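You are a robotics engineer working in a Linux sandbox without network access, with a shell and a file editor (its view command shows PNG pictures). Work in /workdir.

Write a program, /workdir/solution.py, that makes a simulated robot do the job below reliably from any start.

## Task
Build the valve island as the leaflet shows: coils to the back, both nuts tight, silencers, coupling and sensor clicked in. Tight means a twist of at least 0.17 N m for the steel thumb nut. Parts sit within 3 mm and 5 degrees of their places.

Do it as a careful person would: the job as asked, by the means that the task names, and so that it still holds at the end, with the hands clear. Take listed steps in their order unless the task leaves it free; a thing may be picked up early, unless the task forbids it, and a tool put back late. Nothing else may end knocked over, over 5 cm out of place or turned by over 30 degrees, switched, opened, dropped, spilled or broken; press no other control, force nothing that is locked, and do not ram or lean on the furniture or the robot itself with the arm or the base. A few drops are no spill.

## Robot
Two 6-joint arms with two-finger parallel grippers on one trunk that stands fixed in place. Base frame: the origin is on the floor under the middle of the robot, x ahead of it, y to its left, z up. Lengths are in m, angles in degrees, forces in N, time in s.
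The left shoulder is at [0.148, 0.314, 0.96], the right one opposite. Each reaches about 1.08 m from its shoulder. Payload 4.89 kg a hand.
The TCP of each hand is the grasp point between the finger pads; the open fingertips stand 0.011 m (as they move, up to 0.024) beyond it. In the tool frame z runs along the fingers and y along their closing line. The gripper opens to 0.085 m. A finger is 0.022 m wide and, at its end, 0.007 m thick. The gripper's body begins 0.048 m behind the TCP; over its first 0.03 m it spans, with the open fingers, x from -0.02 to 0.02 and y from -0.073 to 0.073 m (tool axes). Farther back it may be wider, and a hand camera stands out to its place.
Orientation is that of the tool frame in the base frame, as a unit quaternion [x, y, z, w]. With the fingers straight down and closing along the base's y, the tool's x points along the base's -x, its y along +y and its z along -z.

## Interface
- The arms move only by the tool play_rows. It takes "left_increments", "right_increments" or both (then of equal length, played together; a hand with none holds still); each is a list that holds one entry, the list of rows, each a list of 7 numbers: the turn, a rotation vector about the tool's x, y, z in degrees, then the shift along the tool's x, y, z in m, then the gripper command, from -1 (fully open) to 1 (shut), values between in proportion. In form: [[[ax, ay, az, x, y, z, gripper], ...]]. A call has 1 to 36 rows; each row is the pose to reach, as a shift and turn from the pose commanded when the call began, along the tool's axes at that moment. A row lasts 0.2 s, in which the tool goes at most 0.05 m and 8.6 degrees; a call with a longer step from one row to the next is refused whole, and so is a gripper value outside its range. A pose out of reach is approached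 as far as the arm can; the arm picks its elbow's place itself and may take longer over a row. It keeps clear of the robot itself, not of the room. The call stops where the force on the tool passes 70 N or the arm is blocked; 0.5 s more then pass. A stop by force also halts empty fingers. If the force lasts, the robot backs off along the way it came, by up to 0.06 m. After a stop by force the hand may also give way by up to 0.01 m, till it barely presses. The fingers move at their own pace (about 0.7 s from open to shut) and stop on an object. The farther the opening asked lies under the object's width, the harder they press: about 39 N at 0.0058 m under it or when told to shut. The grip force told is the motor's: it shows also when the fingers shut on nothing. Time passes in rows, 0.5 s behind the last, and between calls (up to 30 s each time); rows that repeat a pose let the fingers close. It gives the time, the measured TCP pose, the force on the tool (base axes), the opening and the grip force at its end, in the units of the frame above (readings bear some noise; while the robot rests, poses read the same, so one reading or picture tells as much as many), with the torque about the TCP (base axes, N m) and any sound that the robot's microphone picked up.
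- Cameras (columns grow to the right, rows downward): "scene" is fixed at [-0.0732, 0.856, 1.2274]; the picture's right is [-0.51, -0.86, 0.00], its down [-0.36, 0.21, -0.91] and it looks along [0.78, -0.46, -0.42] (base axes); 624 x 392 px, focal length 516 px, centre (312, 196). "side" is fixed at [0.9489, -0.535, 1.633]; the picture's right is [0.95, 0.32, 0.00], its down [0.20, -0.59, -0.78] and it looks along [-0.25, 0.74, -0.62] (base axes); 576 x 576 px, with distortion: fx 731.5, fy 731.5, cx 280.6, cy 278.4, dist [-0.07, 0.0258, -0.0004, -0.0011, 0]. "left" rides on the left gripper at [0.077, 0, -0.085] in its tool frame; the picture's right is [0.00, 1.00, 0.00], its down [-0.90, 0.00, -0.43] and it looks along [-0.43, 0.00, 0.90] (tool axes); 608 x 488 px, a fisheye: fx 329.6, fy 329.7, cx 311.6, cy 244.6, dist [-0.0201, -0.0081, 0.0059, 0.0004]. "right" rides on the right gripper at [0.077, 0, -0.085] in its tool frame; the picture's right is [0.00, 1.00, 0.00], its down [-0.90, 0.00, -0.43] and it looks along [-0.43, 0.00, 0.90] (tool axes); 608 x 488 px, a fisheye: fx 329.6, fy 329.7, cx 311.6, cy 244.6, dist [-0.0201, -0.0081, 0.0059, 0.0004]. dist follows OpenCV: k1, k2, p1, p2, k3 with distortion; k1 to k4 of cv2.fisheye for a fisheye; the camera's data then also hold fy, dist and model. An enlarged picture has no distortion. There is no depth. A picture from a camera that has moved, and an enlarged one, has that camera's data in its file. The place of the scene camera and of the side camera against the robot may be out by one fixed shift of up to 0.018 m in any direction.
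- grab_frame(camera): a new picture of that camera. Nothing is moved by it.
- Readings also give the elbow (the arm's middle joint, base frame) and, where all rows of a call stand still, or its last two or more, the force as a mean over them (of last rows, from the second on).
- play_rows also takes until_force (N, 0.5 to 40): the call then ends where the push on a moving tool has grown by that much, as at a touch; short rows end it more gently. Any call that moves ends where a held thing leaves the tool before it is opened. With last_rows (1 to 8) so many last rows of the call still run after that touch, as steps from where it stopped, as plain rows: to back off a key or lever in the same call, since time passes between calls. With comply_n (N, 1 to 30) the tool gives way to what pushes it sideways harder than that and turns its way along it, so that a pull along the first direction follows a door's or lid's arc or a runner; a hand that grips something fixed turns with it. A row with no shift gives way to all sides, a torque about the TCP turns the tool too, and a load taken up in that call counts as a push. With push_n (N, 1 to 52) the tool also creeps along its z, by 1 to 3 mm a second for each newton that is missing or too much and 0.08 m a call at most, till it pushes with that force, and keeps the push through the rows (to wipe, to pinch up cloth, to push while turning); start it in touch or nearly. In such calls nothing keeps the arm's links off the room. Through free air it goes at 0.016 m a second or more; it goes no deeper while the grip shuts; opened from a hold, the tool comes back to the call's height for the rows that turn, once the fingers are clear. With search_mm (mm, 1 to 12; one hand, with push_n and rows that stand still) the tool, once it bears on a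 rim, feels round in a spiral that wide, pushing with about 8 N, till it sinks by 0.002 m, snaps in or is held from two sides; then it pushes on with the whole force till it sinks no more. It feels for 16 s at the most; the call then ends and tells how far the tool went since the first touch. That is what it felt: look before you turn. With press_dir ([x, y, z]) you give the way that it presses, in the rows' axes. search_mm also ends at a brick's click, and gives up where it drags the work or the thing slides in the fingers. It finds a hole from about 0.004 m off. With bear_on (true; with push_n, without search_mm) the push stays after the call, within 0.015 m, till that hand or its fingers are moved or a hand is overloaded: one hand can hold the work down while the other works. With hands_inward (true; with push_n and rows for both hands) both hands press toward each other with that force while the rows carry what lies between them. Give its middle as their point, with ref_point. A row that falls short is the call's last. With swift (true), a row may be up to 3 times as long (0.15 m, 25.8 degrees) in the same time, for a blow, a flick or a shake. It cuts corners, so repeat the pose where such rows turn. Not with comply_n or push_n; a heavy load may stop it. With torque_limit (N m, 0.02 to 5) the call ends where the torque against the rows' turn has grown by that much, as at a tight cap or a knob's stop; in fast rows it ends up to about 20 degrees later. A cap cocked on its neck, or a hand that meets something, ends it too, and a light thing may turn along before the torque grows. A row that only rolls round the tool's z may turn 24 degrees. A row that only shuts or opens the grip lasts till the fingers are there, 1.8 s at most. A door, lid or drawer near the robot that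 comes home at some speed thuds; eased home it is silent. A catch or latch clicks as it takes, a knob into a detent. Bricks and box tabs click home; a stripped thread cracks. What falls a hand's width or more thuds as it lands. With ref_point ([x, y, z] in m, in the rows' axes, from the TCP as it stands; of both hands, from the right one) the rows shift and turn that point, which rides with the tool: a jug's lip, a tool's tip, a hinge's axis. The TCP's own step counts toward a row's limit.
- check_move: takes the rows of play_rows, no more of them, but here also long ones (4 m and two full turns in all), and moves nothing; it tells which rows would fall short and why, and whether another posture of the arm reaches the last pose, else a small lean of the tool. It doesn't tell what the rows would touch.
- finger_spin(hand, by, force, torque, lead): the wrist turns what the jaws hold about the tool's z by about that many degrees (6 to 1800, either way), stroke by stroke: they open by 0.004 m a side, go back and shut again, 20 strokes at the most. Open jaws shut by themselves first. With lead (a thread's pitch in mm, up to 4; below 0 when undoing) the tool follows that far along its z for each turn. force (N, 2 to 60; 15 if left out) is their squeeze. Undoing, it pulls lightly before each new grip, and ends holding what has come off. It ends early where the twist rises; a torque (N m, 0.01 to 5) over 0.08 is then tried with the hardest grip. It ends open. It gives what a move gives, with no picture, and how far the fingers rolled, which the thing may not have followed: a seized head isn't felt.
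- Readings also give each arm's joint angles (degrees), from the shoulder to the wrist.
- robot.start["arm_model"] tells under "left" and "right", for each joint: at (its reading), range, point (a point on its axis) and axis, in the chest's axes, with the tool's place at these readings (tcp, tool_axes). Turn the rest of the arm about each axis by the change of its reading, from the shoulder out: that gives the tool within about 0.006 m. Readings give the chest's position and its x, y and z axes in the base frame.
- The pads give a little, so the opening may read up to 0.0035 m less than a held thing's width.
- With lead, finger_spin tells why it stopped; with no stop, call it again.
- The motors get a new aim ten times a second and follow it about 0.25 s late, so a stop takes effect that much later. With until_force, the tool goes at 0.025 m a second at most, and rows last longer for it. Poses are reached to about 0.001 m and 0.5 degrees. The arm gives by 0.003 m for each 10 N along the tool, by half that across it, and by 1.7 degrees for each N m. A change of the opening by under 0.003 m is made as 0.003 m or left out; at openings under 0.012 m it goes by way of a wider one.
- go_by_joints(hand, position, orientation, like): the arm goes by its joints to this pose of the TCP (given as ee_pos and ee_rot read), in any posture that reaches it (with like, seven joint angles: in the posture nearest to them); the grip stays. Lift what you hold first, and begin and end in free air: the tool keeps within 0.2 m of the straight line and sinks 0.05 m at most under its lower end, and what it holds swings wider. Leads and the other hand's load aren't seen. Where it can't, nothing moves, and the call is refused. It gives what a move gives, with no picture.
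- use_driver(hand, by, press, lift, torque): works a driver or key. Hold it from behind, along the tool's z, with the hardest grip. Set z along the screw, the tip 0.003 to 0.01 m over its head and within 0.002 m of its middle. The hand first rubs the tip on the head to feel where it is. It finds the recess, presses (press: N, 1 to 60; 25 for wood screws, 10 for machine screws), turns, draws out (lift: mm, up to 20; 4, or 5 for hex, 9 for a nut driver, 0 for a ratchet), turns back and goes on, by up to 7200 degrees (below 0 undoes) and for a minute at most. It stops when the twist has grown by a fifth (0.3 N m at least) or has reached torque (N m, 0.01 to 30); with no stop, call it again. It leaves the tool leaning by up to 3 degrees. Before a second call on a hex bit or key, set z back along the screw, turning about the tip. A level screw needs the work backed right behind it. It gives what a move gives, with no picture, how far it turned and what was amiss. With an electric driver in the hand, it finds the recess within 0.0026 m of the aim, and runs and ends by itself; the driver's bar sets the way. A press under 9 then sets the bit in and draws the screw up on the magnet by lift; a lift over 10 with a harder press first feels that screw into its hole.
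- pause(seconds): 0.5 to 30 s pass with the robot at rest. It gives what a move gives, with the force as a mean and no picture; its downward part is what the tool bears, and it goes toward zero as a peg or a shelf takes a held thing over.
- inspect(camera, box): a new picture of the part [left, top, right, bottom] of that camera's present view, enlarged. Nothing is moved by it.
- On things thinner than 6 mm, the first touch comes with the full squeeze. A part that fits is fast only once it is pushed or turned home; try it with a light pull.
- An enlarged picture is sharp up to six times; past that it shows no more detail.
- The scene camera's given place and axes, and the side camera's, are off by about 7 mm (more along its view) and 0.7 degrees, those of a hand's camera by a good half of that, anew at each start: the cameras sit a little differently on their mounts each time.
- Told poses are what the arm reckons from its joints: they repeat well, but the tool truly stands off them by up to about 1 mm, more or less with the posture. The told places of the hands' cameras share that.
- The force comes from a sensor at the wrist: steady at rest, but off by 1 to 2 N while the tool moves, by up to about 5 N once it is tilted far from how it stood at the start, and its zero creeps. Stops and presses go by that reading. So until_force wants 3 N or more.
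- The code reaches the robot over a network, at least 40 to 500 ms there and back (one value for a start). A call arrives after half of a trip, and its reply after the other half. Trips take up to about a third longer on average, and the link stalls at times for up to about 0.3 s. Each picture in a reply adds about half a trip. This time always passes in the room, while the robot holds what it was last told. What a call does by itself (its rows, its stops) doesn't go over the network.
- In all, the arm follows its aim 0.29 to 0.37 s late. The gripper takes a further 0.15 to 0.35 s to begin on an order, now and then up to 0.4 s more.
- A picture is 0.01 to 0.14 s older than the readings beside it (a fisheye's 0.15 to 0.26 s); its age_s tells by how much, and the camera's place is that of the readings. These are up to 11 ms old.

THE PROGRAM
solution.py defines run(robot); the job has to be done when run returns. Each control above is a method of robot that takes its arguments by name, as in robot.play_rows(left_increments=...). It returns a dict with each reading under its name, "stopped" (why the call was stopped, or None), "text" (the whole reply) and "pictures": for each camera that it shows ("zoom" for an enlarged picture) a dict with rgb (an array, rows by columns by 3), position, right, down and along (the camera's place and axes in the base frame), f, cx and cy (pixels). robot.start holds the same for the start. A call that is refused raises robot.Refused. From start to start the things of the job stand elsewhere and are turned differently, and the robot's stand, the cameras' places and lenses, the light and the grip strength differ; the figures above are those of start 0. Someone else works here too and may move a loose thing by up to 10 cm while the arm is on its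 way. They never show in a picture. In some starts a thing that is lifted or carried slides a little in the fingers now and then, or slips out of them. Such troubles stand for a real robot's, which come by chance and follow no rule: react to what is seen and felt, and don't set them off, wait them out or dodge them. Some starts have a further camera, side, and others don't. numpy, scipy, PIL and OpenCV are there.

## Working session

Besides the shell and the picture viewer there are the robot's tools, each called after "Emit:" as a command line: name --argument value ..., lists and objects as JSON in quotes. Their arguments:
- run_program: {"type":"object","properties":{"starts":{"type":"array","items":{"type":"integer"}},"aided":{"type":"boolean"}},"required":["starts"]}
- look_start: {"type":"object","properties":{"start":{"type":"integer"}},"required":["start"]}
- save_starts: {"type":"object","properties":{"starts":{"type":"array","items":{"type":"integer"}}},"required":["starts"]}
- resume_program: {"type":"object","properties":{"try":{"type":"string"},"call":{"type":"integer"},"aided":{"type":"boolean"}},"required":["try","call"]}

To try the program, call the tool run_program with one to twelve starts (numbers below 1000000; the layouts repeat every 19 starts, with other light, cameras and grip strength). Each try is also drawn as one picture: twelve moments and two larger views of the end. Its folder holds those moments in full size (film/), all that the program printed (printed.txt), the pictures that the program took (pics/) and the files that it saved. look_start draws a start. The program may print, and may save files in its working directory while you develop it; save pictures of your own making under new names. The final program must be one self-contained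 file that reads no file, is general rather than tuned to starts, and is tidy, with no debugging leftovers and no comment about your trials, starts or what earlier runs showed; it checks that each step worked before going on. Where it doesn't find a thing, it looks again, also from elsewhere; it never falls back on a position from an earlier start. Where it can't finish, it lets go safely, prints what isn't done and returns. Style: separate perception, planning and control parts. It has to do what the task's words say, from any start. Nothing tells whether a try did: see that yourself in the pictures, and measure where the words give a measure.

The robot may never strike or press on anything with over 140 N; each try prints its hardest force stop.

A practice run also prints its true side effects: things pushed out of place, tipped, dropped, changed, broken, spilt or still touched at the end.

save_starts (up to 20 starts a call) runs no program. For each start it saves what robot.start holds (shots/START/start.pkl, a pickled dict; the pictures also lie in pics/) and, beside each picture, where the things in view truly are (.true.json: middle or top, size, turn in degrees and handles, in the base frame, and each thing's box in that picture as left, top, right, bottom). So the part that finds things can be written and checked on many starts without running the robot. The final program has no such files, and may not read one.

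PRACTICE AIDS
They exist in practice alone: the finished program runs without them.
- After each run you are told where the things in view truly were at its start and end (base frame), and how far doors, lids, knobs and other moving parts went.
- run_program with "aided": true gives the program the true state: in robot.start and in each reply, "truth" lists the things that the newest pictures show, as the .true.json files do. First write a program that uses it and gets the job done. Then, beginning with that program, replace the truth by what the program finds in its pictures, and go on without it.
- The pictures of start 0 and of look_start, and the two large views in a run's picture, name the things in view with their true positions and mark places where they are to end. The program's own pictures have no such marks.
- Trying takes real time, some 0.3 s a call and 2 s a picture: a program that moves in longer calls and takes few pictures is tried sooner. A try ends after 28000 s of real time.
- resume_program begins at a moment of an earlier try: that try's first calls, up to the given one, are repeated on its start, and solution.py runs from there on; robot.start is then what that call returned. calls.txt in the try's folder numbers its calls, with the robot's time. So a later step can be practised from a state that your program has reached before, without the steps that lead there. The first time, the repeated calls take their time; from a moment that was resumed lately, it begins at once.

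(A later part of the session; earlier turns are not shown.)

```bash
cd /workdir; for d in runs/028_*; do echo $d; grep "^spun" $d/dbg.txt | tail -3 | cut -c1-130; grep "^final" $d/dbg.txt | awk '{printf "%s ", $(NF-6)}' ; echo; done; sed -n '/== green valve/,/== back sil/p' runs/028_start9507/dbg.txt | cut -c1-170
```

```text
runs/028_start9500
spun right nut 0.7666666666666667 True gap -0.98 [ 0.08  0.62 -0.4 ] [-0.25, 0.1, 0.03]
spun left nut 0.002777777777777778 True gap -0.72 [0.17 0.04 0.2 ] [-0.29, 0.06, 0.03]
spun right nut 0.0 True gap -0.98 [0.48 0.42 0.1 ] [-0.16, -0.02, 0.01]
0.84 s0.71 s0.73 s0.78 0.84 s0.79 s0.86 0.88 0.76 s0.80 s0.87 
runs/028_start9502
spun right nut 0.6916666666666667 True gap -0.69 [ 0.02 -0.81 -0.44] [0.04, 0.01, -0.01]
spun left nut 0.0 True gap -0.50 [ 0.47 -0.03  1.06] [0.08, 0.04, -0.01]
spun right nut 0.0 True gap -0.69 [ 0.02 -0.31 -0.14] [0.01, 0.1, 0.01]
s0.65 0.61 s0.58 s0.69 s0.65 s0.80 s0.79 0.78 0.72 s0.73 s0.86 
runs/028_start9505
spun left nut 0.8638888888888889 True gap -0.37 [-0.27  0.04 -1.1 ] [0.12, 0.05, -0.01]
spun right nut 0.3 True gap -0.30 [-0.19 -0.8   0.3 ] [0.0, -0.01, 0.0]
spun left nut 0.0 True gap -0.37 [-0.47  0.24  0.3 ] [0.08, -0.1, -0.01]
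0.79 seen 0.65 s0.76 s0.78 0.77 s0.87 s0.85 0.70 s0.87 s0.83 
runs/028_start9507
spun left nut 0.022222222222222223 True gap -0.52 [-0.2  -0.15  0.77] [-0.07, -0.1, 0.04]
spun right nut 0.08333333333333333 True gap -1.08 [0.14 0.05 0.17] [0.09, -0.12, 0.03]
spun left nut 0.022222222222222223 True gap -0.54 [ 0.6  -0.35  0.17] [0.07, -0.15, 0.04]
0.70 s0.63 s0.62 s0.71 s0.65 seen s0.79 0.86 0.76 0.75 0.80 
runs/028_start9510
spun right nut 0.3388888888888889 True gap 0.16 [ 0.01  0.37 -0.14] [-0.13, 0.15, 0.02]
spun left nut 0.6361111111111111 True gap -0.64 [-0.33 -0.13 -0.04] [0.04, 0.15, -0.01]
spun right nut 0.0 True gap 0.16 [0.31 0.07 0.5 ] [-0.06, 0.02, 0.02]
0.79 s0.73 s0.71 s0.79 0.88 s0.82 0.79 0.88 s0.75 0.91 0.82 
runs/028_start9513
spun right nut 0.05277777777777778 True gap -0.23 [-0.47  0.63 -0.49] [0.06, 0.12, 0.01]
spun left nut 0.3388888888888889 True gap -1.34 [ 0.18 -0.19  0.21] [0.09, 0.07, 0.0]
spun right nut 0.0 True gap -0.23 [ 0.13  0.03 -0.09] [-0.01, 0.07, 0.02]
0.75 0.72 s0.66 0.75 s0.81 0.86 0.84 0.86 0.72 s0.81 s0.82 
runs/028_start9516
spun left nut 0.0 True gap -0.50 [ 0.86 -0.57  0.05] [-0.03, 0.06, 0.01]
spun right nut 0.12777777777777777 True gap -1.13 [-0.5  -0.26  0.35] [0.0, 0.02, 0.02]
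spun left nut 0.0 True gap -0.50 [ 0.66 -0.27  0.15] [0.02, 0.0, 0.01]
0.63 0.63 s0.59 s0.67 0.72 0.77 0.73 s0.66 0.75 0.77 s0.73 
runs/028_start9518
spun right nut 0.8055555555555556 True gap -0.92 [ 0.02  0.29 -0.32] [-0.03, 0.03, -0.01]
spun left nut 0.0 True gap -0.61 [ 0.11 -0.1  -0.32] [0.07, -0.12, 0.01]
spun right nut 0.044444444444444446 True gap -0.96 [ 0.42  0.29 -0.02] [0.08, -0.14, 0.0]
s0.73 s0.71 0.73 s0.67 0.85 0.67 0.78 0.79 0.78 s0.74 s0.83 
== green valve  call 209 t 621 cpu 222 rss 292
close green valve 0.80 s0.80 c0.97 [403.1 630.1 719.2] yaw 144.6 tilt 0.1 moved [-0.55  0.37  0.88] 
plan cost 0.7 w21 lean 10 [ 0.   -4.32 41.48] True
shut 22.1 39.1 [0.3, -0.5, -0.4] [ 0.14  0.43 -0.6 ]
carry [51, 51, 51, 51, 50, 58, 78, 78, 57, 57, 57, 57, 77, 79, 79, 65]
   #220 play_rows {} -> r 7: the held thing left the tool; the commanded pose is now the measu {}
TROUBLE stopped in row 7 (left hand): the held thing left the tool; the commanded pose is now the measured one 
search green valve True 0.69 [-253.8    3.   -22.9] yaw -50.1 tilt 90.1
close green valve 0.80 s0.80 c0.77 [434.8 619.  730.7] yaw -113.3 tilt 89.9 moved [-1.62  0.19  0.39] 
plan cost 19.3 w80 lean 40 [10.9  9.3 18.2] False
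shut 81.2 38.6 [0.9, -0.1, 0.3] [-0.57 -0.42 -0.41]
carry [52, 52, 73, 69, 62, 51, 51, 51, 50, 50, 50, 51, 51, 52, 52, 53, 53, 53]
   still 0.89 slid 0.88
in hand 0.89 s0.89 c0.95 [ 0.53 -0.09  0.62] [-0.47 -0.94  0.4 ]  base s0.00 seen 0.00
   #243 play_rows {'until_force': 4} -> r 14: TOUCH; the commanded pose now lies on the row's line, as far alo {}
close green valve 0.74 s0.74 c0.98 [325.5 543.7 719.2] yaw -45.1 tilt 0.1 moved [ 0.79 -0.23  0.19] 
plan cost 0.4 w21 lean 10 [ 0.    4.32 41.48] True
shut 22.1 38.3 [0.0, -0.1, -0.3] [-0.24 -0.12  0.04]
   #254 play_rows {} -> r 5: the held thing left the tool; the commanded pose is now the measu {}
TROUBLE stopped in row 5 (left hand): the held thing left the tool; the commanded pose is now the measured one 
search green valve False 0.67 [-278.8 -129.9  -34.5] yaw 0.0 tilt 0.1
close green valve 0.29 s0.43 c0.49 [324.7 543.5 719.4] yaw -44.5 tilt 0.0 moved [-0.03  0.83  0.74] 
TROUBLE the green valve is not where it was seen 
search green valve False 0.70 [-330.9 -175.4  -35.1] yaw -2.1 tilt 0.1
close green valve 0.78 s0.78 c0.97 [255.7 547.5 719.4] yaw -47.3 tilt 0.1 moved [-0.02  0.07  1.26] 
plan cost 0.7 w21 lean 10 [ 0.    8.23 40.65] True
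shut 22.1 38.5 [-0.3, 0.1, -0.1] [ 0.32 -0.59 -0.15]
carry [50, 50, 50, 50, 50, 50, 50, 50, 50, 50, 57, 57, 50, 57, 64, 64, 64]
   still 0.73 slid 0.72
in hand 0.73 s0.73 c0.93 [ 0.48 -0.05  0.67] [ 0.25  0.7  -0.03]  base s0.99 seen 0.06
down [-0.31 -0.36 -0.06] [-0.9, -0.5, 3.3]
placed 0.72 [ 0.08 -0.51 -0.78] [-0.63 -0.45 -0.29] 
== back silencer  call 294 t 912 cpu 366 rss 292
```

View /workdir/runs/028_start9507/film.png

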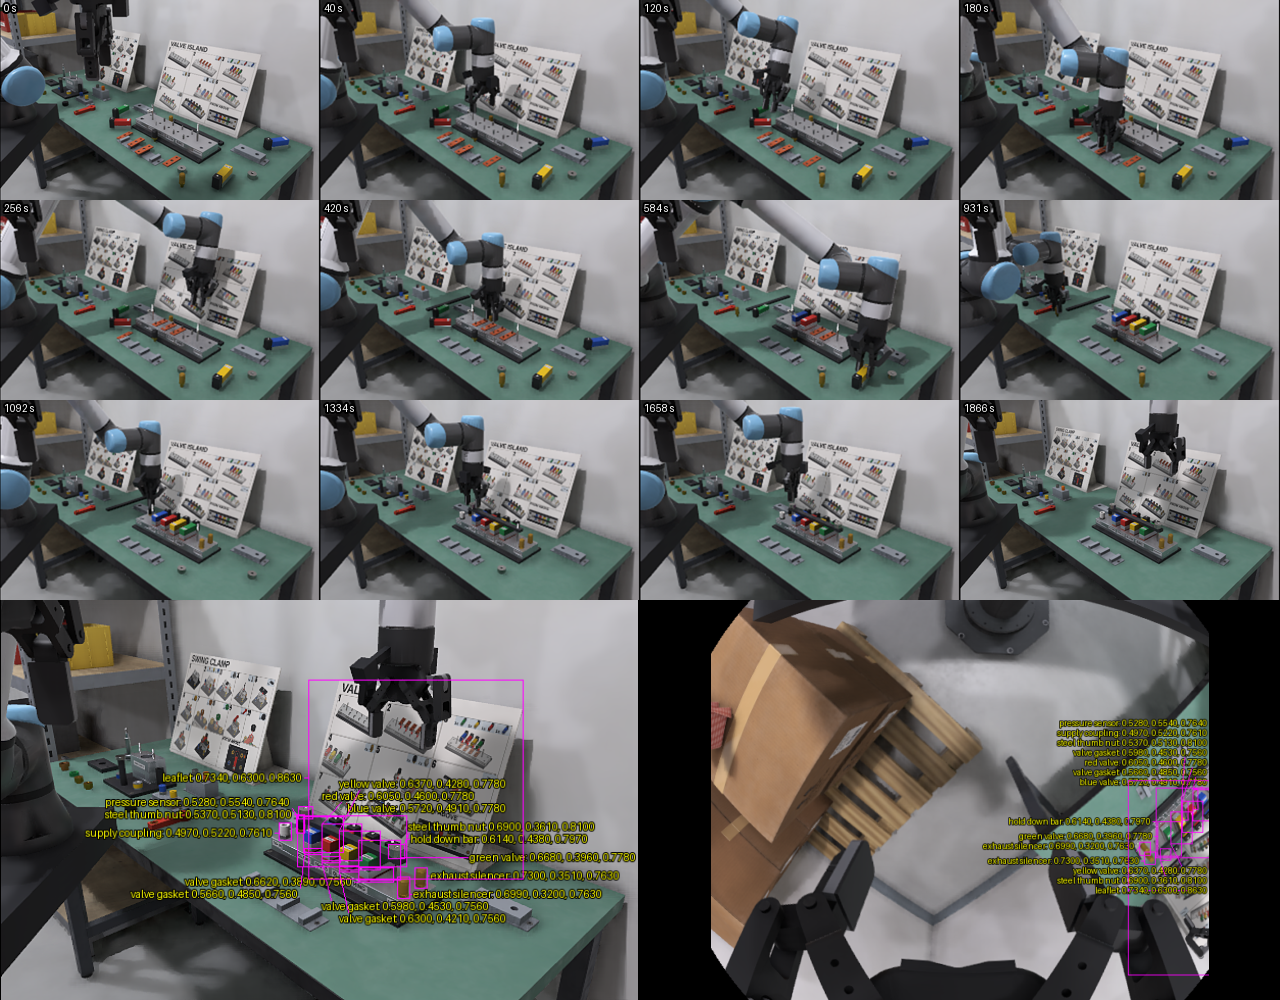

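Emit:
run_program --starts '[9501,9503,9504,9506,9508,9509,9511,9512]'

```text
start 9501: the program ran to its end; ended at 1570 s after 437 calls; force stops 0; side effects: none; picture: runs/029_start9501/film.png
truly, at the start (base frame, m): valve gasket middle [0.483, 0.503, 0.722], turned -60.0 degrees; blue valve middle [0.724, 0.318, 0.74], turned 43.0 degrees; valve gasket middle [0.559, 0.447, 0.736], turned -29.0 degrees; red valve middle [0.439, 0.577, 0.74], turned -133.0 degrees; valve gasket middle [0.59, 0.404, 0.736], turned -45.0 degrees; yellow valve middle [0.996, 0.454, 0.74], turned -140.0 degrees; valve gasket middle [0.666, 0.357, 0.722], turned -37.0 degrees; green valve middle [0.582, 0.854, 0.74], turned -39.0 degrees; hold down bar middle [0.742, 0.571, 0.725], turned -50.0 degrees; steel thumb nut middle [0.793, 0.244, 0.728], turned -161.0 degrees; steel thumb nut middle [0.812, 0.3, 0.728], turned 41.0 degrees; exhaust silencer middle [0.784, 0.33, 0.741], turned 104.0 degrees; exhaust silencer middle [0.934, 0.331, 0.741], turned -123.0 degrees; supply coupling middle [0.435, 0.668, 0.739], turned -122.0 degrees; pressure sensor middle [0.503, 0.633, 0.742], turned 18.0 degrees; clamp arm middle [0.308, 0.725, 0.727], turned -45.0 degrees
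truly, at the end (base frame, m): valve gasket middle [0.7, 0.492, 0.756], turned -45.0 degrees; blue valve middle [0.644, 0.562, 0.778], turned -45.0 degrees; valve gasket middle [0.637, 0.556, 0.756], turned -45.0 degrees; red valve middle [0.675, 0.53, 0.778], turned -45.0 degrees; valve gasket middle [0.669, 0.524, 0.756], turned -45.0 degrees; yellow valve middle [0.708, 0.499, 0.778], turned -45.0 degrees; valve gasket middle [0.732, 0.46, 0.756], turned -45.0 degrees; green valve middle [0.739, 0.467, 0.778], turned -45.0 degrees; hold down bar middle [0.685, 0.508, 0.797], turned -45.0 degrees; steel thumb nut middle [0.608, 0.584, 0.81], turned -118.0 degrees; steel thumb nut middle [0.761, 0.431, 0.81], turned 67.0 degrees; exhaust silencer middle [0.77, 0.391, 0.763], turned 74.0 degrees; exhaust silencer middle [0.801, 0.422, 0.763], turned -165.0 degrees; supply coupling middle [0.568, 0.593, 0.761], turned -163.0 degrees; pressure sensor middle [0.599, 0.624, 0.764], turned 73.0 degrees; leaflet middle [0.824, 0.687, 0.863], turned -47.0 degrees

start 9503: the program ran to its end; ended at 1294 s after 400 calls; force stops 0; side effects: none; picture: runs/029_start9503/film.png
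truly, at the start (base frame, m): valve gasket middle [0.494, 0.533, 0.722], turned -51.0 degrees; blue valve middle [0.874, 0.302, 0.74], turned 121.0 degrees; valve gasket middle [0.529, 0.464, 0.725], turned -48.0 degrees; red valve middle [0.477, 0.627, 0.74], turned -114.0 degrees; valve gasket middle [0.586, 0.431, 0.725], turned -44.0 degrees; yellow valve middle [0.717, 0.292, 0.74], turned 84.0 degrees; valve gasket middle [0.626, 0.368, 0.736], turned -45.0 degrees; green valve middle [0.553, 0.346, 0.74], turned 56.0 degrees; hold down bar middle [0.762, 0.585, 0.725], turned -45.0 degrees; steel thumb nut middle [0.693, 0.389, 0.728], turned -98.0 degrees; steel thumb nut middle [0.623, 0.291, 0.728], turned 76.0 degrees; exhaust silencer middle [0.775, 0.239, 0.741], turned 108.0 degrees; exhaust silencer middle [0.846, 0.203, 0.741], turned 127.0 degrees; supply coupling middle [0.401, 0.527, 0.739], turned -103.0 degrees; pressure sensor middle [0.822, 0.466, 0.742], turned 14.0 degrees; clamp arm middle [0.308, 0.725, 0.727], turned -45.0 degrees
truly, at the end (base frame, m): valve gasket middle [0.669, 0.524, 0.756], turned -45.0 degrees; blue valve middle [0.643, 0.562, 0.778], turned -45.0 degrees; valve gasket middle [0.637, 0.556, 0.756], turned -45.0 degrees; red valve middle [0.675, 0.53, 0.778], turned -45.0 degrees; valve gasket middle [0.732, 0.46, 0.756], turned -45.0 degrees; yellow valve middle [0.707, 0.499, 0.778], turned -45.0 degrees; valve gasket middle [0.701, 0.492, 0.756], turned -45.0 degrees; green valve middle [0.739, 0.467, 0.778], turned -45.0 degrees; hold down bar middle [0.685, 0.508, 0.797], turned -45.0 degrees; steel thumb nut middle [0.761, 0.431, 0.81], turned 106.0 degrees; steel thumb nut middle [0.608, 0.584, 0.81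], turned 101.0 degrees; exhaust silencer middle [0.801, 0.422, 0.763], turned 75.0 degrees; exhaust silencer middle [0.77, 0.391, 0.763], turned -165.0 degrees; supply coupling middle [0.568, 0.593, 0.761], turned -172.0 degrees; pressure sensor middle [0.599, 0.624, 0.764], turned 75.0 degrees; leaflet middle [0.802, 0.704, 0.863], turned -43.0 degrees

start 9504: the program ran to its end; ended at 1461 s after 431 calls; force stops 0; side effects: none; picture: runs/029_start9504/film.png
truly, at the start (base frame, m): valve gasket middle [0.447, 0.437, 0.725], turned -47.0 degrees; blue valve middle [0.716, 0.245, 0.74], turned -80.0 degrees; valve gasket middle [0.482, 0.369, 0.736], turned -52.0 degrees; red valve middle [0.38, 0.579, 0.74], turned -67.0 degrees; valve gasket middle [0.524, 0.338, 0.736], turned -49.0 degrees; yellow valve middle [0.634, 0.157, 0.74], turned 47.0 degrees; valve gasket middle [0.557, 0.253, 0.722], turned -58.0 degrees; green valve middle [0.359, 0.681, 0.74], turned -27.0 degrees; hold down bar middle [0.706, 0.518, 0.725], turned -46.0 degrees; steel thumb nut middle [0.816, 0.221, 0.728], turned 123.0 degrees; steel thumb nut middle [0.639, 0.519, 0.728], turned 88.0 degrees; exhaust silencer middle [0.59, 0.532, 0.749], turned 50.0 degrees; exhaust silencer middle [0.619, 0.322, 0.741], turned 128.0 degrees; supply coupling middle [0.395, 0.462, 0.739], turned -104.0 degrees; pressure sensor middle [0.427, 0.51, 0.742], turned 56.0 degrees; leaflet middle [0.79, 0.58, 0.863], turned -44.0 degrees
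truly, at the end (base frame, m): valve gasket middle [0.662, 0.389, 0.756], turned -45.0 degrees; blue valve middle [0.573, 0.492, 0.778], turned -46.0 degrees; valve gasket middle [0.598, 0.453, 0.756], turned -45.0 degrees; red valve middle [0.605, 0.46, 0.778], turned -45.0 degrees; valve gasket middle [0.566, 0.485, 0.756], turned -45.0 degrees; yellow valve middle [0.636, 0.428, 0.778], turned -46.0 degrees; valve gasket middle [0.63, 0.421, 0.756], turned -45.0 degrees; green valve middle [0.669, 0.396, 0.778], turned -45.0 degrees; hold down bar middle [0.614, 0.438, 0.797], turned -45.0 degrees; steel thumb nut middle [0.537, 0.513, 0.81], turned -148.0 degrees; steel thumb nut middle [0.69, 0.361, 0.809], turned 155.0 degrees; exhaust silencer middle [0.699, 0.32, 0.763], turned 15.0 degrees; exhaust silencer middle [0.73, 0.351, 0.763], turned 75.0 degrees; supply coupling middle [0.497, 0.523, 0.761], turned -160.0 degrees; pressure sensor middle [0.528, 0.554, 0.764], turned 73.0 degrees; leaflet middle [0.79, 0.58, 0.863], turned -44.0 degrees

start 9506: the program ran to its end; ended at 1385 s after 419 calls; force stops 0; side effects: none; picture: runs/029_start9506/film.png
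truly, at the start (base frame, m): valve gasket middle [0.502, 0.467, 0.735], turned -48.0 degrees; blue valve middle [0.803, 0.313, 0.74], turned 168.0 degrees; valve gasket middle [0.537, 0.424, 0.735], turned -47.0 degrees; red valve middle [0.493, 0.627, 0.74], turned -15.0 degrees; valve gasket middle [0.601, 0.416, 0.736], turned -44.0 degrees; yellow valve middle [0.688, 0.31, 0.74], turned 69.0 degrees; valve gasket middle [0.626, 0.368, 0.736], turned -45.0 degrees; green valve middle [0.383, 0.565, 0.74], turned 56.0 degrees; hold down bar middle [0.708, 0.623, 0.725], turned -44.0 degrees; steel thumb nut middle [0.703, 0.382, 0.728], turned 24.0 degrees; steel thumb nut middle [0.791, 0.196, 0.728], turned -179.0 degrees; exhaust silencer middle [0.879, 0.378, 0.741], turned 165.0 degrees; exhaust silencer middle [0.909, 0.313, 0.741], turned 29.0 degrees; supply coupling middle [0.48, 0.724, 0.73], turned 129.0 degrees; pressure sensor middle [0.442, 0.509, 0.742], turned -81.0 degrees
truly, at the end (base frame, m): valve gasket middle [0.732, 0.46, 0.756], turned -45.0 degrees; blue valve middle [0.643, 0.562, 0.778], turned -45.0 degrees; valve gasket middle [0.701, 0.493, 0.756], turned -45.0 degrees; red valve middle [0.675, 0.53, 0.778], turned -45.0 degrees; valve gasket middle [0.669, 0.524, 0.756], turned -45.0 degrees; yellow valve middle [0.707, 0.499, 0.778], turned -45.0 degrees; valve gasket middle [0.637, 0.556, 0.756], turned -45.0 degrees; green valve middle [0.739, 0.467, 0.778], turned -45.0 degrees; hold down bar middle [0.684, 0.508, 0.797], turned -45.0 degrees; steel thumb nut middle [0.761, 0.431, 0.81], turned 168.0 degrees; steel thumb nut middle [0.608, 0.584, 0.81], turned -111.0 degrees; exhaust silencer middle [0.801, 0.422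, 0.763], turned 135.0 degrees; exhaust silencer middle [0.77, 0.391, 0.763], turned 15.0 degrees; supply coupling middle [0.568, 0.593, 0.761], turned -41.0 degrees; pressure sensor middle [0.599, 0.624, 0.764], turned 15.0 degrees; leaflet middle [0.849, 0.67, 0.863], turned -44.0 degrees
yellow valve: the fingers did not close on the yellow valve as planned

start 9508: the program ran to its end; ended at 1760 s after 523 calls; force stops 0; side effects: none; picture: runs/029_start9508/film.png
truly, at the start (base frame, m): valve gasket middle [0.485, 0.473, 0.725], turned -47.0 degrees; blue valve middle [0.725, 0.293, 0.74], turned 115.0 degrees; valve gasket middle [0.553, 0.441, 0.736], turned -45.0 degrees; red valve middle [0.417, 0.562, 0.74], turned -140.0 degrees; valve gasket middle [0.57, 0.391, 0.734], turned -52.0 degrees; yellow valve middle [0.83, 0.339, 0.74], turned 34.0 degrees; valve gasket middle [0.655, 0.323, 0.722], turned -20.0 degrees; green valve middle [0.467, 0.744, 0.74], turned -140.0 degrees; hold down bar middle [0.568, 0.512, 0.725], turned -50.0 degrees; steel thumb nut middle [0.835, 0.246, 0.728], turned -63.0 degrees; steel thumb nut middle [0.935, 0.309, 0.728], turned -79.0 degrees; exhaust silencer middle [0.985, 0.454, 0.741], turned -161.0 degrees; exhaust silencer middle [0.788, 0.15, 0.741], turned -136.0 degrees; supply coupling middle [0.555, 0.665, 0.739], turned -23.0 degrees; pressure sensor middle [0.404, 0.647, 0.742], turned -36.0 degrees; clamp arm middle [0.308, 0.725, 0.727], turned -45.0 degrees
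truly, at the end (base frame, m): valve gasket middle [0.732, 0.46, 0.756], turned -45.0 degrees; blue valve middle [0.643, 0.562, 0.778], turned -45.0 degrees; valve gasket middle [0.669, 0.524, 0.756], turned 135.0 degrees; red valve middle [0.675, 0.53, 0.778], turned -45.0 degrees; valve gasket middle [0.637, 0.556, 0.756], turned -45.0 degrees; yellow valve middle [0.707, 0.499, 0.778], turned -45.0 degrees; valve gasket middle [0.701, 0.492, 0.756], turned -45.0 degrees; green valve middle [0.739, 0.467, 0.778], turned -44.0 degrees; hold down bar middle [0.684, 0.508, 0.797], turned 135.0 degrees; steel thumb nut middle [0.608, 0.584, 0.81], turned -72.0 degrees; steel thumb nut middle [0.761, 0.431, 0.81], turned 141.0 degrees; exhaust silencer middle [0.77, 0.391, 0.763], turned -164.0 degrees; exhaust silencer middle [0.801, 0.422, 0.763], turned -166.0 degrees; supply coupling middle [0.568, 0.593, 0.761], turned -109.0 degrees; pressure sensor middle [0.599, 0.624, 0.764], turned -45.0 degrees; leaflet middle [0.822, 0.65, 0.863], turned -44.0 degrees
gasket 1: stopped in row 13 (left hand): the held thing left the tool; the commanded pose is now the measured one
gasket 1: stopped in row 6 (left hand): the held thing left the tool; the commanded pose is now the measured one
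blue valve: stopped in row 19 (left hand): the held thing left the tool; the commanded pose is now the measured one
blue valve: stopped in row 5 (left hand): the held thing left the tool; the commanded pose is now the measured one
left nut: stopped in row 26 (left hand): the held thing left the tool; the commanded pose is now the measured one

start 9509: the program ran to its end; ended at 1888 s after 578 calls; force stops 0; side effects: none; picture: runs/029_start9509/film.png
truly, at the start (base frame, m): valve gasket middle [0.507, 0.453, 0.732], turned -38.0 degrees; blue valve middle [1.03, 0.423, 0.74], turned 134.0 degrees; valve gasket middle [0.575, 0.463, 0.732], turned -44.0 degrees; red valve middle [0.48, 0.59, 0.74], turned 111.0 degrees; valve gasket middle [0.585, 0.399, 0.736], turned -51.0 degrees; yellow valve middle [0.809, 0.326, 0.74], turned -38.0 degrees; valve gasket middle [0.63, 0.374, 0.736], turned -28.0 degrees; green valve middle [0.424, 0.736, 0.74], turned -9.0 degrees; hold down bar middle [0.762, 0.585, 0.725], turned -45.0 degrees; steel thumb nut middle [0.819, 0.219, 0.728], turned -9.0 degrees; steel thumb nut middle [0.892, 0.278, 0.728], turned -118.0 degrees; exhaust silencer middle [0.697, 0.307, 0.741], turned 89.0 degrees; exhaust silencer middle [0.946, 0.325, 0.741], turned 64.0 degrees; supply coupling middle [0.753, 0.521, 0.747], turned -49.0 degrees; pressure sensor middle [0.524, 0.682, 0.742], turned 179.0 degrees; clamp arm middle [0.308, 0.725, 0.727], turned -45.0 degrees
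truly, at the end (base frame, m): valve gasket middle [0.733, 0.46, 0.756], turned -45.0 degrees; blue valve middle [0.643, 0.562, 0.778], turned -45.0 degrees; valve gasket middle [0.669, 0.523, 0.756], turned -45.0 degrees; red valve middle [0.675, 0.53, 0.778], turned -46.0 degrees; valve gasket middle [0.7, 0.491, 0.756], turned -45.0 degrees; yellow valve middle [0.707, 0.498, 0.778], turned -45.0 degrees; valve gasket middle [0.637, 0.555, 0.756], turned -45.0 degrees; green valve middle [0.739, 0.466, 0.778], turned -45.0 degrees; hold down bar middle [0.684, 0.507, 0.797], turned -45.0 degrees; steel thumb nut middle [0.608, 0.584, 0.81], turned 4.0 degrees; steel thumb nut middle [0.761, 0.431, 0.81], turned 144.0 degrees; exhaust silencer middle [0.77, 0.391, 0.763], turned 74.0 degrees; exhaust silencer middle [0.801, 0.422, 0.763], turned 15.0 degrees; supply coupling middle [0.568, 0.593, 0.761], turned -158.0 degrees; pressure sensor middle [0.599, 0.624, 0.764], turned -107.0 degrees; leaflet middle [0.874, 0.626, 0.863], turned -47.0 degrees
gasket 4: the fingers did not close on the gasket as planned
red valve: stopped in row 22 (left hand): the held thing left the tool; the commanded pose is now the measured one
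right nut: stopped in row 10 (left hand): the held thing left the tool; the commanded pose is now the measured one
right nut: stopped in row 7 (left hand): the held thing left the tool; the commanded pose is now the measured one

start 9511: the program ran to its end; ended at 1270 s after 403 calls; force stops 0; side effects: none; picture: runs/029_start9511/film.png
truly, at the start (base frame, m): valve gasket middle [0.468, 0.508, 0.722], turned -42.0 degrees; blue valve middle [0.824, 0.224, 0.74], turned 80.0 degrees; valve gasket middle [0.531, 0.423, 0.733], turned -50.0 degrees; red valve middle [0.446, 0.741, 0.74], turned -147.0 degrees; valve gasket middle [0.516, 0.48, 0.736], turned -46.0 degrees; yellow valve middle [0.728, 0.342, 0.74], turned 60.0 degrees; valve gasket middle [0.597, 0.385, 0.725], turned -45.0 degrees; green valve middle [0.427, 0.588, 0.74], turned -98.0 degrees; hold down bar middle [0.756, 0.585, 0.725], turned -47.0 degrees; steel thumb nut middle [0.905, 0.316, 0.728], turned 117.0 degrees; steel thumb nut middle [0.831, 0.382, 0.728], turned 140.0 degrees; exhaust silencer middle [0.627, 0.458, 0.741], turned 136.0 degrees; exhaust silencer middle [0.652, 0.301, 0.741], turned -7.0 degrees; supply coupling middle [0.545, 0.671, 0.739], turned -21.0 degrees; pressure sensor middle [0.48, 0.819, 0.742], turned -99.0 degrees; clamp arm middle [0.308, 0.725, 0.727], turned -45.0 degrees
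truly, at the end (base frame, m): valve gasket middle [0.7, 0.491, 0.756], turned -45.0 degrees; blue valve middle [0.643, 0.562, 0.778], turned -45.0 degrees; valve gasket middle [0.733, 0.46, 0.756], turned -45.0 degrees; red valve middle [0.675, 0.53, 0.778], turned -46.0 degrees; valve gasket middle [0.668, 0.524, 0.756], turned -45.0 degrees; yellow valve middle [0.707, 0.499, 0.778], turned -46.0 degrees; valve gasket middle [0.636, 0.556, 0.756], turned -45.0 degrees; green valve middle [0.739, 0.466, 0.778], turned -45.0 degrees; hold down bar middle [0.684, 0.507, 0.797], turned -45.0 degrees; steel thumb nut middle [0.608, 0.584, 0.809], turned 29.0 degrees; steel thumb nut middle [0.761, 0.431, 0.81], turned -73.0 degrees; exhaust silencer middle [0.801, 0.422, 0.763], turned 76.0 degrees; exhaust silencer middle [0.77, 0.391, 0.763], turned -44.0 degrees; supply coupling middle [0.568, 0.593, 0.761], turned -46.0 degrees; pressure sensor middle [0.599, 0.624, 0.764], turned -45.0 degrees; leaflet middle [0.802, 0.699, 0.863], turned -42.0 degrees

start 9512: the program ran to its end; ended at 1314 s after 416 calls; force stops 0; side effects: none; picture: runs/029_start9512/film.png
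truly, at the start (base frame, m): valve gasket middle [0.5, 0.451, 0.732], turned -35.0 degrees; blue valve middle [0.753, 0.31, 0.74], turned -145.0 degrees; valve gasket middle [0.553, 0.441, 0.736], turned -45.0 degrees; red valve middle [0.418, 0.594, 0.74], turned -68.0 degrees; valve gasket middle [0.576, 0.379, 0.733], turned -36.0 degrees; yellow valve middle [0.699, 0.247, 0.74], turned 22.0 degrees; valve gasket middle [0.665, 0.35, 0.722], turned -57.0 degrees; green valve middle [0.494, 0.659, 0.74], turned 45.0 degrees; hold down bar middle [0.698, 0.611, 0.725], turned -49.0 degrees; steel thumb nut middle [0.867, 0.384, 0.728], turned 117.0 degrees; steel thumb nut middle [0.829, 0.239, 0.728], turned 82.0 degrees; exhaust silencer middle [0.931, 0.293, 0.741], turned 146.0 degrees; exhaust silencer middle [0.825, 0.336, 0.741], turned 120.0 degrees; supply coupling middle [0.382, 0.715, 0.739], turned -21.0 degrees; pressure sensor middle [0.414, 0.764, 0.742], turned 177.0 degrees
truly, at the end (base frame, m): valve gasket middle [0.7, 0.492, 0.756], turned -45.0 degrees; blue valve middle [0.643, 0.562, 0.778], turned -45.0 degrees; valve gasket middle [0.669, 0.523, 0.756], turned -45.0 degrees; red valve middle [0.675, 0.53, 0.778], turned -45.0 degrees; valve gasket middle [0.637, 0.555, 0.756], turned -45.0 degrees; yellow valve middle [0.707, 0.498, 0.778], turned -45.0 degrees; valve gasket middle [0.733, 0.46, 0.756], turned -45.0 degrees; green valve middle [0.739, 0.466, 0.778], turned -45.0 degrees; hold down bar middle [0.685, 0.508, 0.797], turned -45.0 degrees; steel thumb nut middle [0.761, 0.431, 0.81], turned 150.0 degrees; steel thumb nut middle [0.608, 0.584, 0.81], turned 119.0 degrees; exhaust silencer middle [0.77, 0.391, 0.763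], turned 75.0 degrees; exhaust silencer middle [0.801, 0.422, 0.763], turned 76.0 degrees; supply coupling middle [0.568, 0.593, 0.761], turned -40.0 degrees; pressure sensor middle [0.599, 0.624, 0.764], turned -108.0 degrees; leaflet middle [0.826, 0.683, 0.863], turned -42.0 degrees
front silencer: the silencer slipped out of the fingers
```

```bash
cd /workdir; for d in 029_start9506 029_start9509 028_start9513; do echo "--- $d"; grep -B4 -A4 "TROUBLE the fingers did not" runs/$d/dbg.txt | cut -c1-170; done; echo; grep -B7 -A8 "TROUBLE the silencer slipped" runs/029_start9512/dbg.txt | cut -c1-170; grep -h "^down\|^searched" runs/02[89]_*/dbg.txt | awk '{print $1}' | sort | uniq -c
```

```text
--- 029_start9506
== yellow valve  call 155 t 382 cpu 131 rss 312
close yellow valve 0.75 s0.75 c0.97 [697.4 306.9 719.9] yaw 69.3 tilt 0.2 moved [0.36 1.25 0.77] 
plan cost 0.8 w21 lean 10 [ 0.   -4.14 40.49] True
shut 0.0 23.9 [-0.6, -0.1, 0.1] [0.38 0.11 0.13]
TROUBLE the fingers did not close on the yellow valve as planned 
search yellow valve False 0.70 [ 219.8 -155.4  -34. ] yaw 123.9 tilt 0.3
close yellow valve 0.78 s0.78 c0.98 [729.6 242.9 720.1] yaw 78.9 tilt 0.3 moved [-0.12  0.48  0.36] 
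plan cost 0.8 w21 lean 10 [ 0.   -4.14 40.49] True
shut 22.1 32.5 [-1.0, -0.1, -0.2] [-0.86  0.17  0.  ]
--- 029_start9509
== gasket 4  call 95 t 221 cpu 79 rss 292
close gasket 0.88 s0.88 c1.00 [506.9 455.1 730. ] yaw -38.4 tilt 46.1 moved [-0.08  0.26  2.37] 
plan cost 5.1 w62 lean 36 [-3.28  0.   20.58] True
shut 26.9 36.7 [1.7, -2.2, 7.1] [-0.33  0.59 -3.59]
TROUBLE the fingers did not close on the gasket as planned 
search gasket False 0.72 [ -94.7 -181.5  -25.8] yaw 164.2 tilt 15.6
close gasket 0.93 s0.93 c1.00 [489.5 448.8 727. ] yaw 119.6 tilt 15.5 moved [ 0.04  1.17 -0.66] 
plan cost 2.2 w22 lean 6 [  0.   -13.36  27.  ] True
shut 22.1 36.7 [0.7, -0.2, 0.3] [ 0.22 -0.45  0.13]
--- 028_start9513
== gasket 4  call 95 t 248 cpu 101 rss 294
close gasket 0.99 s0.99 c0.99 [657.9 333.3 718.6] yaw 133.4 tilt 0.1 moved [ 0.2   0.43 -0.03] 
plan cost 1.7 w62 lean 0 [ 0.    0.   18.95] True
shut 0.0 29.4 [-4.7, -3.6, 16.1] [-0.51 -0.44 -6.13]
TROUBLE the fingers did not close on the gasket as planned 
search gasket False 0.84 [ 145.2 -172.2  -34.6] yaw 178.6 tilt 1.1
close gasket 1.00 s1.00 c1.00 [663.9 282.8 718.7] yaw 133.5 tilt 1.1 moved [-0.75 -0.33 -0.04] 
plan cost 2.0 w62 lean 0 [-0.3   0.   19.13] True
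shut 62.0 35.2 [-0.1, -0.1, 2.7] [ 0.34 -0.09 -0.78]

pressed [0.91 0.29 0.24] [-5.8, 0.2, 32.1]
placed 0.95 [ 0.21  0.78 -0.34] [0.03 0.21 0.04] 
== front silencer  call 220 t 504 cpu 114 rss 292
close silencer 0.99 s0.99 c0.95 [930.9 292.7 719.9] yaw -64.0 tilt 0.1 moved [-0.51  0.6   2.05] 
plan cost 0.4 w16 lean 0 [ 0.   0.  46.2] True
shut 15.9 38.1 [1.2, 0.6, 1.3] [ 0.42  0.06 -0.59]
   #228 play_rows {'until_force': 12} -> r 6: the held thing left the tool; the commanded pose is now the measu {}
TROUBLE the silencer slipped out of the fingers 
search silencer False 0.76 [325.1  23.7 -35.2] yaw -1.3 tilt 0.1
close silencer 0.98 s0.98 c0.94 [930.6 294.4 718.8] yaw -51.4 tilt 0.0 moved [-0.17  0.16  0.51] 
plan cost 0.4 w16 lean 0 [ 0.   0.  46.2] True
shut 15.6 37.4 [0.9, 0.8, 0.3] [0.07 0.55 0.27]
carry [50, 50, 50, 50, 50, 50, 50, 50, 50]
   still 0.84 slid 0.83
in hand 0.84 s0.84 c0.94 [ 0.1  -0.33 -0.27] [ 0.7   0.   -0.03]  base s0.94 seen 0.12
   #251 play_rows {'until_force': 6} -> r 14: TOUCH; the commanded pose now lies on the row's line, as far alo {}
    241 down
     23 searched
```

```bash
cd /workdir && cat src/b_shapes.py
```

```text
# ======================================================================================
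# Shapes
# ======================================================================================

class Solid:
    """A convex prism or cone along z, given in MM.

    top and side are names from COLOURS; drawn tells how plainly the edges below a coloured top show.
    """

    def __init__(self, outline, z0, z1, top=None, side=None, taper=1.0, smooth=False, holes=(), drawn=1.0):
        outline = np.asarray(outline, float) * MM
        middle = outline.mean(0)
        self.low = np.c_[outline, np.full(len(outline), z0 * MM)]
        self.high = np.c_[middle + (outline - middle) * taper, np.full(len(outline), z1 * MM)]
        self.top, self.side, self.smooth, self.drawn = top, side, smooth, drawn
        self.holes = np.reshape(holes, (-1, 3)) * MM
        self.normals = unit(np.cross(np.roll(self.low, -1, 0) - self.low, self.high - self.low))
        self.planes = np.vstack([np.c_[self.normals, -np.sum(self.normals * self.low, 1)],
                                 [0, 0, 1, -z1 * MM], [0, 0, -1, z0 * MM]])
        self.corners = np.vstack([self.low, self.high])
        self.centre = (self.corners.max(0) + self.corners.min(0)) / 2
        self.half = np.ptp(self.corners, axis=0) / 2

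    @cached_property
    def wire(self):
        """Points along the edges, close enough to follow them through a fisheye."""
        ends = [(ring, np.roll(ring, 1, 0)) for ring in (self.low, self.high)] + [(self.low, self.high)]
        return np.vstack([np.linspace(a, b, 2 + int(np.abs(a - b).max() / 0.03)).reshape(-1, 3) for a, b in ends])

    def distance(self, points):
        """Signed distance of the points from the solid's bounding box or cylinder."""
        d = np.abs(points - self.centre)
        if len(self.low) > 4:
            d = np.stack([np.hypot(d[..., 0], d[..., 1]) - self.half[:2].max(), d[..., 2] - self.half[2]], -1)
        else:
            d = d - self.half
        return np.linalg.norm(np.maximum(d, 0), axis=-1) + np.minimum(d.max(-1), 0)

    def edge_samples(self, step):
        """Rows of: point, tangent, the normals of both faces, whether the edge is sharp, weighted length."""
        rows = []

        def line(a, b, one, other, sharp):
            length, weight = np.linalg.norm(b - a), 1 if other is UP and self.top else self.drawn
            count = max(1, round(length / step))
            for share in (np.arange(count) + 0.5) / count:
                rows.append(np.r_[a + (b - a) * share, (b - a) / length, one, other, sharp, weight * length / count])

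        for i, normal in enumerate(self.normals):
            line(self.low[i], self.high[i], normal, self.normals[i - 1], not self.smooth)
            for ring, face in ((self.low, -UP), (self.high, UP)):
                line(ring[i], ring[(i + 1) % len(ring)], normal, face, True)
        for x, y, radius in self.holes:
            for ring, face in ((self.low, -UP), (self.high, UP)):
                rim = np.c_[circle(radius, 16) + [x, y], np.full(16, ring[0, 2])]
                for i in range(16):
                    rows.append(np.r_[rim[i], unit(rim[(i + 1) % 16] - rim[i - 1]), face, face, 1, step])
        return rows

    def face_samples(self, step):
        """Tuples of: point, normal, area, colour."""
        rows = []
        for i, normal in enumerate(self.normals):
            j = (i + 1) % len(self.low)
            width, height = np.linalg.norm(self.low[j] - self.low[i]), 2 * self.half[2]
            across, along = max(1, round(width / step)), max(1, round(height / step))
            for a in (np.arange(across) + 0.5) / across:
                foot, head = self.low[i] * (1 - a) + self.low[j] * a, self.high[i] * (1 - a) + self.high[j] * a
                for b in (np.arange(along) + 0.5) / along:
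                    rows.append((foot * (1 - b) + head * b, normal, width * height / across / along, self.side))
        counts = np.maximum(2, np.round(2 * self.half[:2] / step)).astype(int)
        xs, ys = (c + h * ((2 * np.arange(n) + 1) / n - 1) for c, h, n in zip(self.centre, self.half, counts))
        for ring, face in ((self.low, -UP), (self.high, UP)):
            for point in (np.array([x, y, ring[0, 2]]) for x in xs for y in ys):
                inside = (self.planes[:-2] @ np.r_[point, 1] < -0.5 * MM).all()
                if inside and all(np.hypot(*(point[:2] - hole[:2])) > hole[2] + MM for hole in self.holes):
                    rows.append((point, face, 4 * self.half[0] * self.half[1] / counts.prod(), self.top))
        return rows


def circle(radius, corners):
    angles = np.arange(corners) * 2 * np.pi / corners
    return radius * np.c_[np.cos(angles), np.sin(angles)]


def box(x0, x1, y0, y1, z0, z1, top=None, side=None, **more):
    return Solid([(x0, y0), (x1, y0), (x1, y1), (x0, y1)], z0, z1, top, side, **more)


def rod(radius, z0, z1, top=None, side=None, at=(0, 0), corners=24, **more):
    return Solid(circle(radius, corners) + at, z0, z1, top, side, smooth=corners > 12, **more)


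class Shape:
    """A rigid thing made of solids. A shiny one mirrors the bench, and shows its colour only where it faces up."""

    def __init__(self, solids, step=2 * MM, shiny=False):
        self.solids, self.step, self.shiny = solids, step, shiny
        self.corners = np.vstack([s.corners for s in solids])
        self.centre = (self.corners.max(0) + self.corners.min(0)) / 2
        self.radius = np.linalg.norm(self.corners - self.centre, axis=1).max()
        size = np.ptp(self.corners, axis=0)
        self.is_round = all(len(s.low) > 4 for s in solids)
        self.ends = self.centre + np.outer((-0.35, 0.35), size * (size == size.max()))

    @cached_property
    def _edges(self):
        return np.array([row for s in self.solids if s.drawn for row in s.edge_samples(self.step)])

    @cached_property
    def _faces(self):
        return [np.array(column) for column in zip(*(r for s in self.solids for r in s.face_samples(2 * self.step)))]

    @cached_property
    def skin(self):
        """Points all over the surface."""
        return np.vstack([self._faces[0], self.corners])

    @cached_property
    def swatches(self):
        """A sparse set of points, normals and colours from the coloured outer faces."""
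        points, normals, areas, colours = self._faces
        shares = areas * colours.astype(bool) * (self.distance(points + normals * MM) > 0.5 * MM)
        chosen = np.random.default_rng(0).choice(len(points), 160, p=shares / shares.sum())
        return points[chosen], normals[chosen], colours[chosen]

    def distance(self, points):
        return np.min([s.distance(points) for s in self.solids], axis=0)

    def hides(self, points, eye):
        """Which of the points the shape covers as seen from the eye (all in the shape's frame)."""
        hidden = np.zeros(len(points), bool)
        for solid in self.solids:
            outside = points @ solid.planes[:, :3].T + solid.planes[:, 3] + 0.1 * MM
            slope = (eye - points) @ solid.planes[:, :3].T
            crossing = -outside / np.where(np.abs(slope) < 1e-12, 1e-12, slope)
            enter = np.where(slope <= -1e-12, crossing, 0).max(1)
            leave = np.where(slope > -1e-12, crossing, 1).min(1)
            hidden |= np.maximum(enter, 0) < np.minimum(leave, 1)
        return hidden

    def edges(self, eye):
        """Points, tangents and lengths of the edge pieces that show from the eye."""
        e = self._edges
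        one, other = (np.sum(e[:, k:k + 3] * (eye - e[:, :3]), 1) > 0 for k in (6, 9))
        e = e[(one != other) | (one & other & (e[:, 12] > 0))]
        e = e[~self.hides(e[:, :3], eye)]
        return e[:, :3], e[:, 3:6], e[:, 13]

    def faces(self, eye, up):
        """Points, seen areas and colours of the coloured face pieces that show from the eye."""
        points, normals, areas, colours = self._faces
        facing = np.sum(normals * unit(eye - points), 1)
        keep = np.flatnonzero((facing > 0.15) & colours.astype(bool) & (normals @ up > (0.4 if self.shiny else -2)))
        keep = keep[~self.hides(points[keep], eye)]
        return points[keep], (areas * facing)[keep], colours[keep]


# The manifold's frame: the middle of its top face, x from the air inlet to the exhaust, y to the back.
STATIONS = (-67.5, -22.5, 22.5, 67.5)
STUDS = (-108, 108)
PORTS = {"sensor": (-142.5, 22, 4.3), "coupling": (-142.5, -22, 7.4),
         "back silencer": (142.5, 22, 5.4), "front silencer": (142.5, -22, 5.4)}
BENCH = -34
STEM = 13
SEAT_DEPTH = 11.8
STUD_TOP = 64
PIN_TOP = 14

MANIFOLD = Shape(
    [box(-161.6, 161.6, -40, 40, -0.01, 0, "pale", holes=[(x, 0, 4.2) for x in STATIONS] + list(PORTS.values())),
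     box(-161.6, 161.6, -40, 40, -26, 0, drawn=0),
     box(-164, 164, -57.5, 57.5, BENCH, -26, "black", drawn=0)]
    + [rod(3, 0, STUD_TOP, at=(x, 0), corners=14, drawn=0) for x in STUDS]
    + [rod(3, 0, PIN_TOP, at=(x, y), corners=14, drawn=0) for x in STATIONS for y in (-22, 22)], step=5 * MM)

ISLAND = box(-162, 162, -40, 50, BENCH, STUD_TOP)
ABOVE_MANIFOLD = box(-160, 160, -38, 38, 0, 2 * STUD_TOP)
RACK = (-19.5, -140, BENCH + 14)

# The gasket rack and the two empty holders are screwed to the bench round the manifold.
FIXTURES = Shape(
    [box(*plan, BENCH, BENCH + height, "pale") for *plan, height in (
        (-118, 79, -160, -120, 3), *((x - 6, x + 6, -160, -120, 14) for x in (-97.5, -45.5, 6.5, 58.5)),
        (-298, -203, 55, 93, 17), (-313, -188, 55, 93, 3), (200, 290, 74, 112, 17), (185, 305, 74, 112, 3))],
    step=4 * MM)

# The leaflet's frame lies in its leaning face, at the middle of the lower edge. It stands on a flat foot.
LEAFLET = Shape([box(-210, 210, 0, 0.01, 0, 305, None, "pale"), box(-210, 210, 0.5, 5, 0, 305, "pale", drawn=0),
                 box(-130, 130, 5, 110, 0, 305, drawn=0)], step=14 * MM)
LEAFLET_FOOT = Shape([box(-210, 210, 2, 145, -1, 2, "pale", drawn=0)], step=14 * MM)
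LEAFLET_LEAN = 20.5

# The swing clamp kit at the left end of the bench belongs to another job.
OTHER_KIT = Shape(
    [box(*plan, BENCH, BENCH + height, colour) for *plan, height, colour in (
        (-432, -408, -163, -90, 14, "red"), (-580, -461, -81, -41, 3, "pale"), (-566, -476, -81, -41, 18, "pale"),
        (-580, -461, 9, 49, 3, "pale"), (-566, -476, 9, 49, 40, "pale"))]
    + [rod(radius, BENCH, BENCH + height, colour, at=(x, y)) for x, y, radius, height, colour in (
        (-420, -81, 16.5, 14, "red"), (-534, -143, 14, 25, "black"), (-496, -61, 10, 41, "yellow"),
        (-545, -61, 10, 41, "blue"), (-496, 29, 9, 66, "orange"), (-545, 29, 11, 56, "pale"))], step=4 * MM)

# The other job's leaflet and clamp, and the wall behind the bench.
OTHER_LEAFLET = box(-900, -478, 150, 350, BENCH, BENCH + 290)
SURROUNDINGS = Shape([OTHER_LEAFLET, box(-900, -610, -120, 20, BENCH, BENCH + 130),
                      box(-900, 700, 350, 400, BENCH, 900)])
WORKTOP = (-520, 364, -222, 292)

GASKET = Shape([box(-11, 11, -31, 31, 0, 4, "orange", "orange", holes=[(0, -22, 3.6), (0, 0, 5), (0, 22, 3.6)])])
BAR = Shape([box(-122, 122, -9, 9, 0, 10, "black", "black", holes=[(x, 0, 3.8) for x in STUDS])], step=3 * MM)
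NUT = Shape([rod(12.5, 4, 16, "pale", "pale", corners=12, holes=[(0, 0, 3.6)], drawn=0.3),
             rod(8.7, 0, 4, "pale", holes=[(0, 0, 3.6)], drawn=0.3)], step=1.5 * MM, shiny=True)


def valve_shape(colour):
    return Shape([box(-10.9, 10.9, -30.9, 30.9, 0, 14, drawn=0.3),
                  box(-10.6, 10.6, -30.6, 30.6, 14, 33.8, colour, colour),
                  box(-9.6, 9.6, -25.2, -17.2, 33.7, 34.05, "pale", drawn=0.1),
                  box(-9.7, 9.7, 31, 49.5, 5.3, 39.7, "black", "black", drawn=0.6),
                  rod(2.5, 39.7, 40.7, "pale", at=(0, 40.3), corners=14, drawn=0.1)])


def fitting_shape(stem, hexagon, head, with_hexagon):
    """A push-in fitting. Without the hexagon's edges it looks the same however it is turned."""
    radius, top, colour = hexagon
    return Shape([rod(stem - 1, 0, 1.2, drawn=0), rod(stem, 1.2, STEM, None, colour, drawn=0.5),
                  rod(radius, STEM, top, None, colour, corners=6, drawn=float(with_hexagon)), *head],
                 step=1.5 * MM, shiny=colour is None)


SILENCER = (4.9, (9, 16.5, "brass"), [rod(8, 16.5, 39, None, "brass"), rod(8, 39, 42, "brass", "brass", taper=0.75)])
SENSOR = (3.9, (11, 17.5, "brass"),
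          [rod(10.5, 17.5, 41, None, "black"), rod(10.5, 41, 44, "black", "black", taper=0.81)])
COUPLING = (6.9, (11.5, 19.3, None), [rod(9.5, 19.3, 38, "pale", "pale", holes=[(0, 0, 5.5)])])


FULL_OPENING = 0.085
HAND_CAMERA = box(37, 100, -15, 15, -128, -84)


def fingertip(opening):
    """How far the fingertips stand beyond the TCP: the fingers swing forward as they close."""
    return np.sqrt(0.05715 ** 2 - (opening / 2 - 0.0055) ** 2) - 0.0329


@lru_cache(maxsize=None)
def hand_shape(opening_mm, with_camera=True):
    """The gripper in the tool frame."""
    tip, w = fingertip(opening_mm * MM) / MM, opening_mm / 2
    solids = [box(-16, 16, -42, 42, -103, -49), rod(38, -160, -103), box(-56, -36, -15, 15, -123, -84)]
    for s in (-1, 1):
        for half_width, y0, y1, z0, z1 in ((11, w, w + 7, tip - 38, tip), (7, w + 7, w + 13.5, tip - 42, tip - 6),
                                           (15, w + 1, w + 15, tip - 52, tip - 38),
                                           (14, w + 13, w + 32, tip - 60, tip - 43),
                                           (20, 6, w + 12, -84, tip - 52),
                                           (14, w + 20, max(w + 33, 45 + w / 2), tip - 75, tip - 58),
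                                           (14, 30, 64 + w / 4, -96, tip - 75)):
            solids.append(box(-half_width, half_width, *sorted((s * y0, s * y1)), z0, z1))
    return Shape(solids + [HAND_CAMERA] * with_camera)
```

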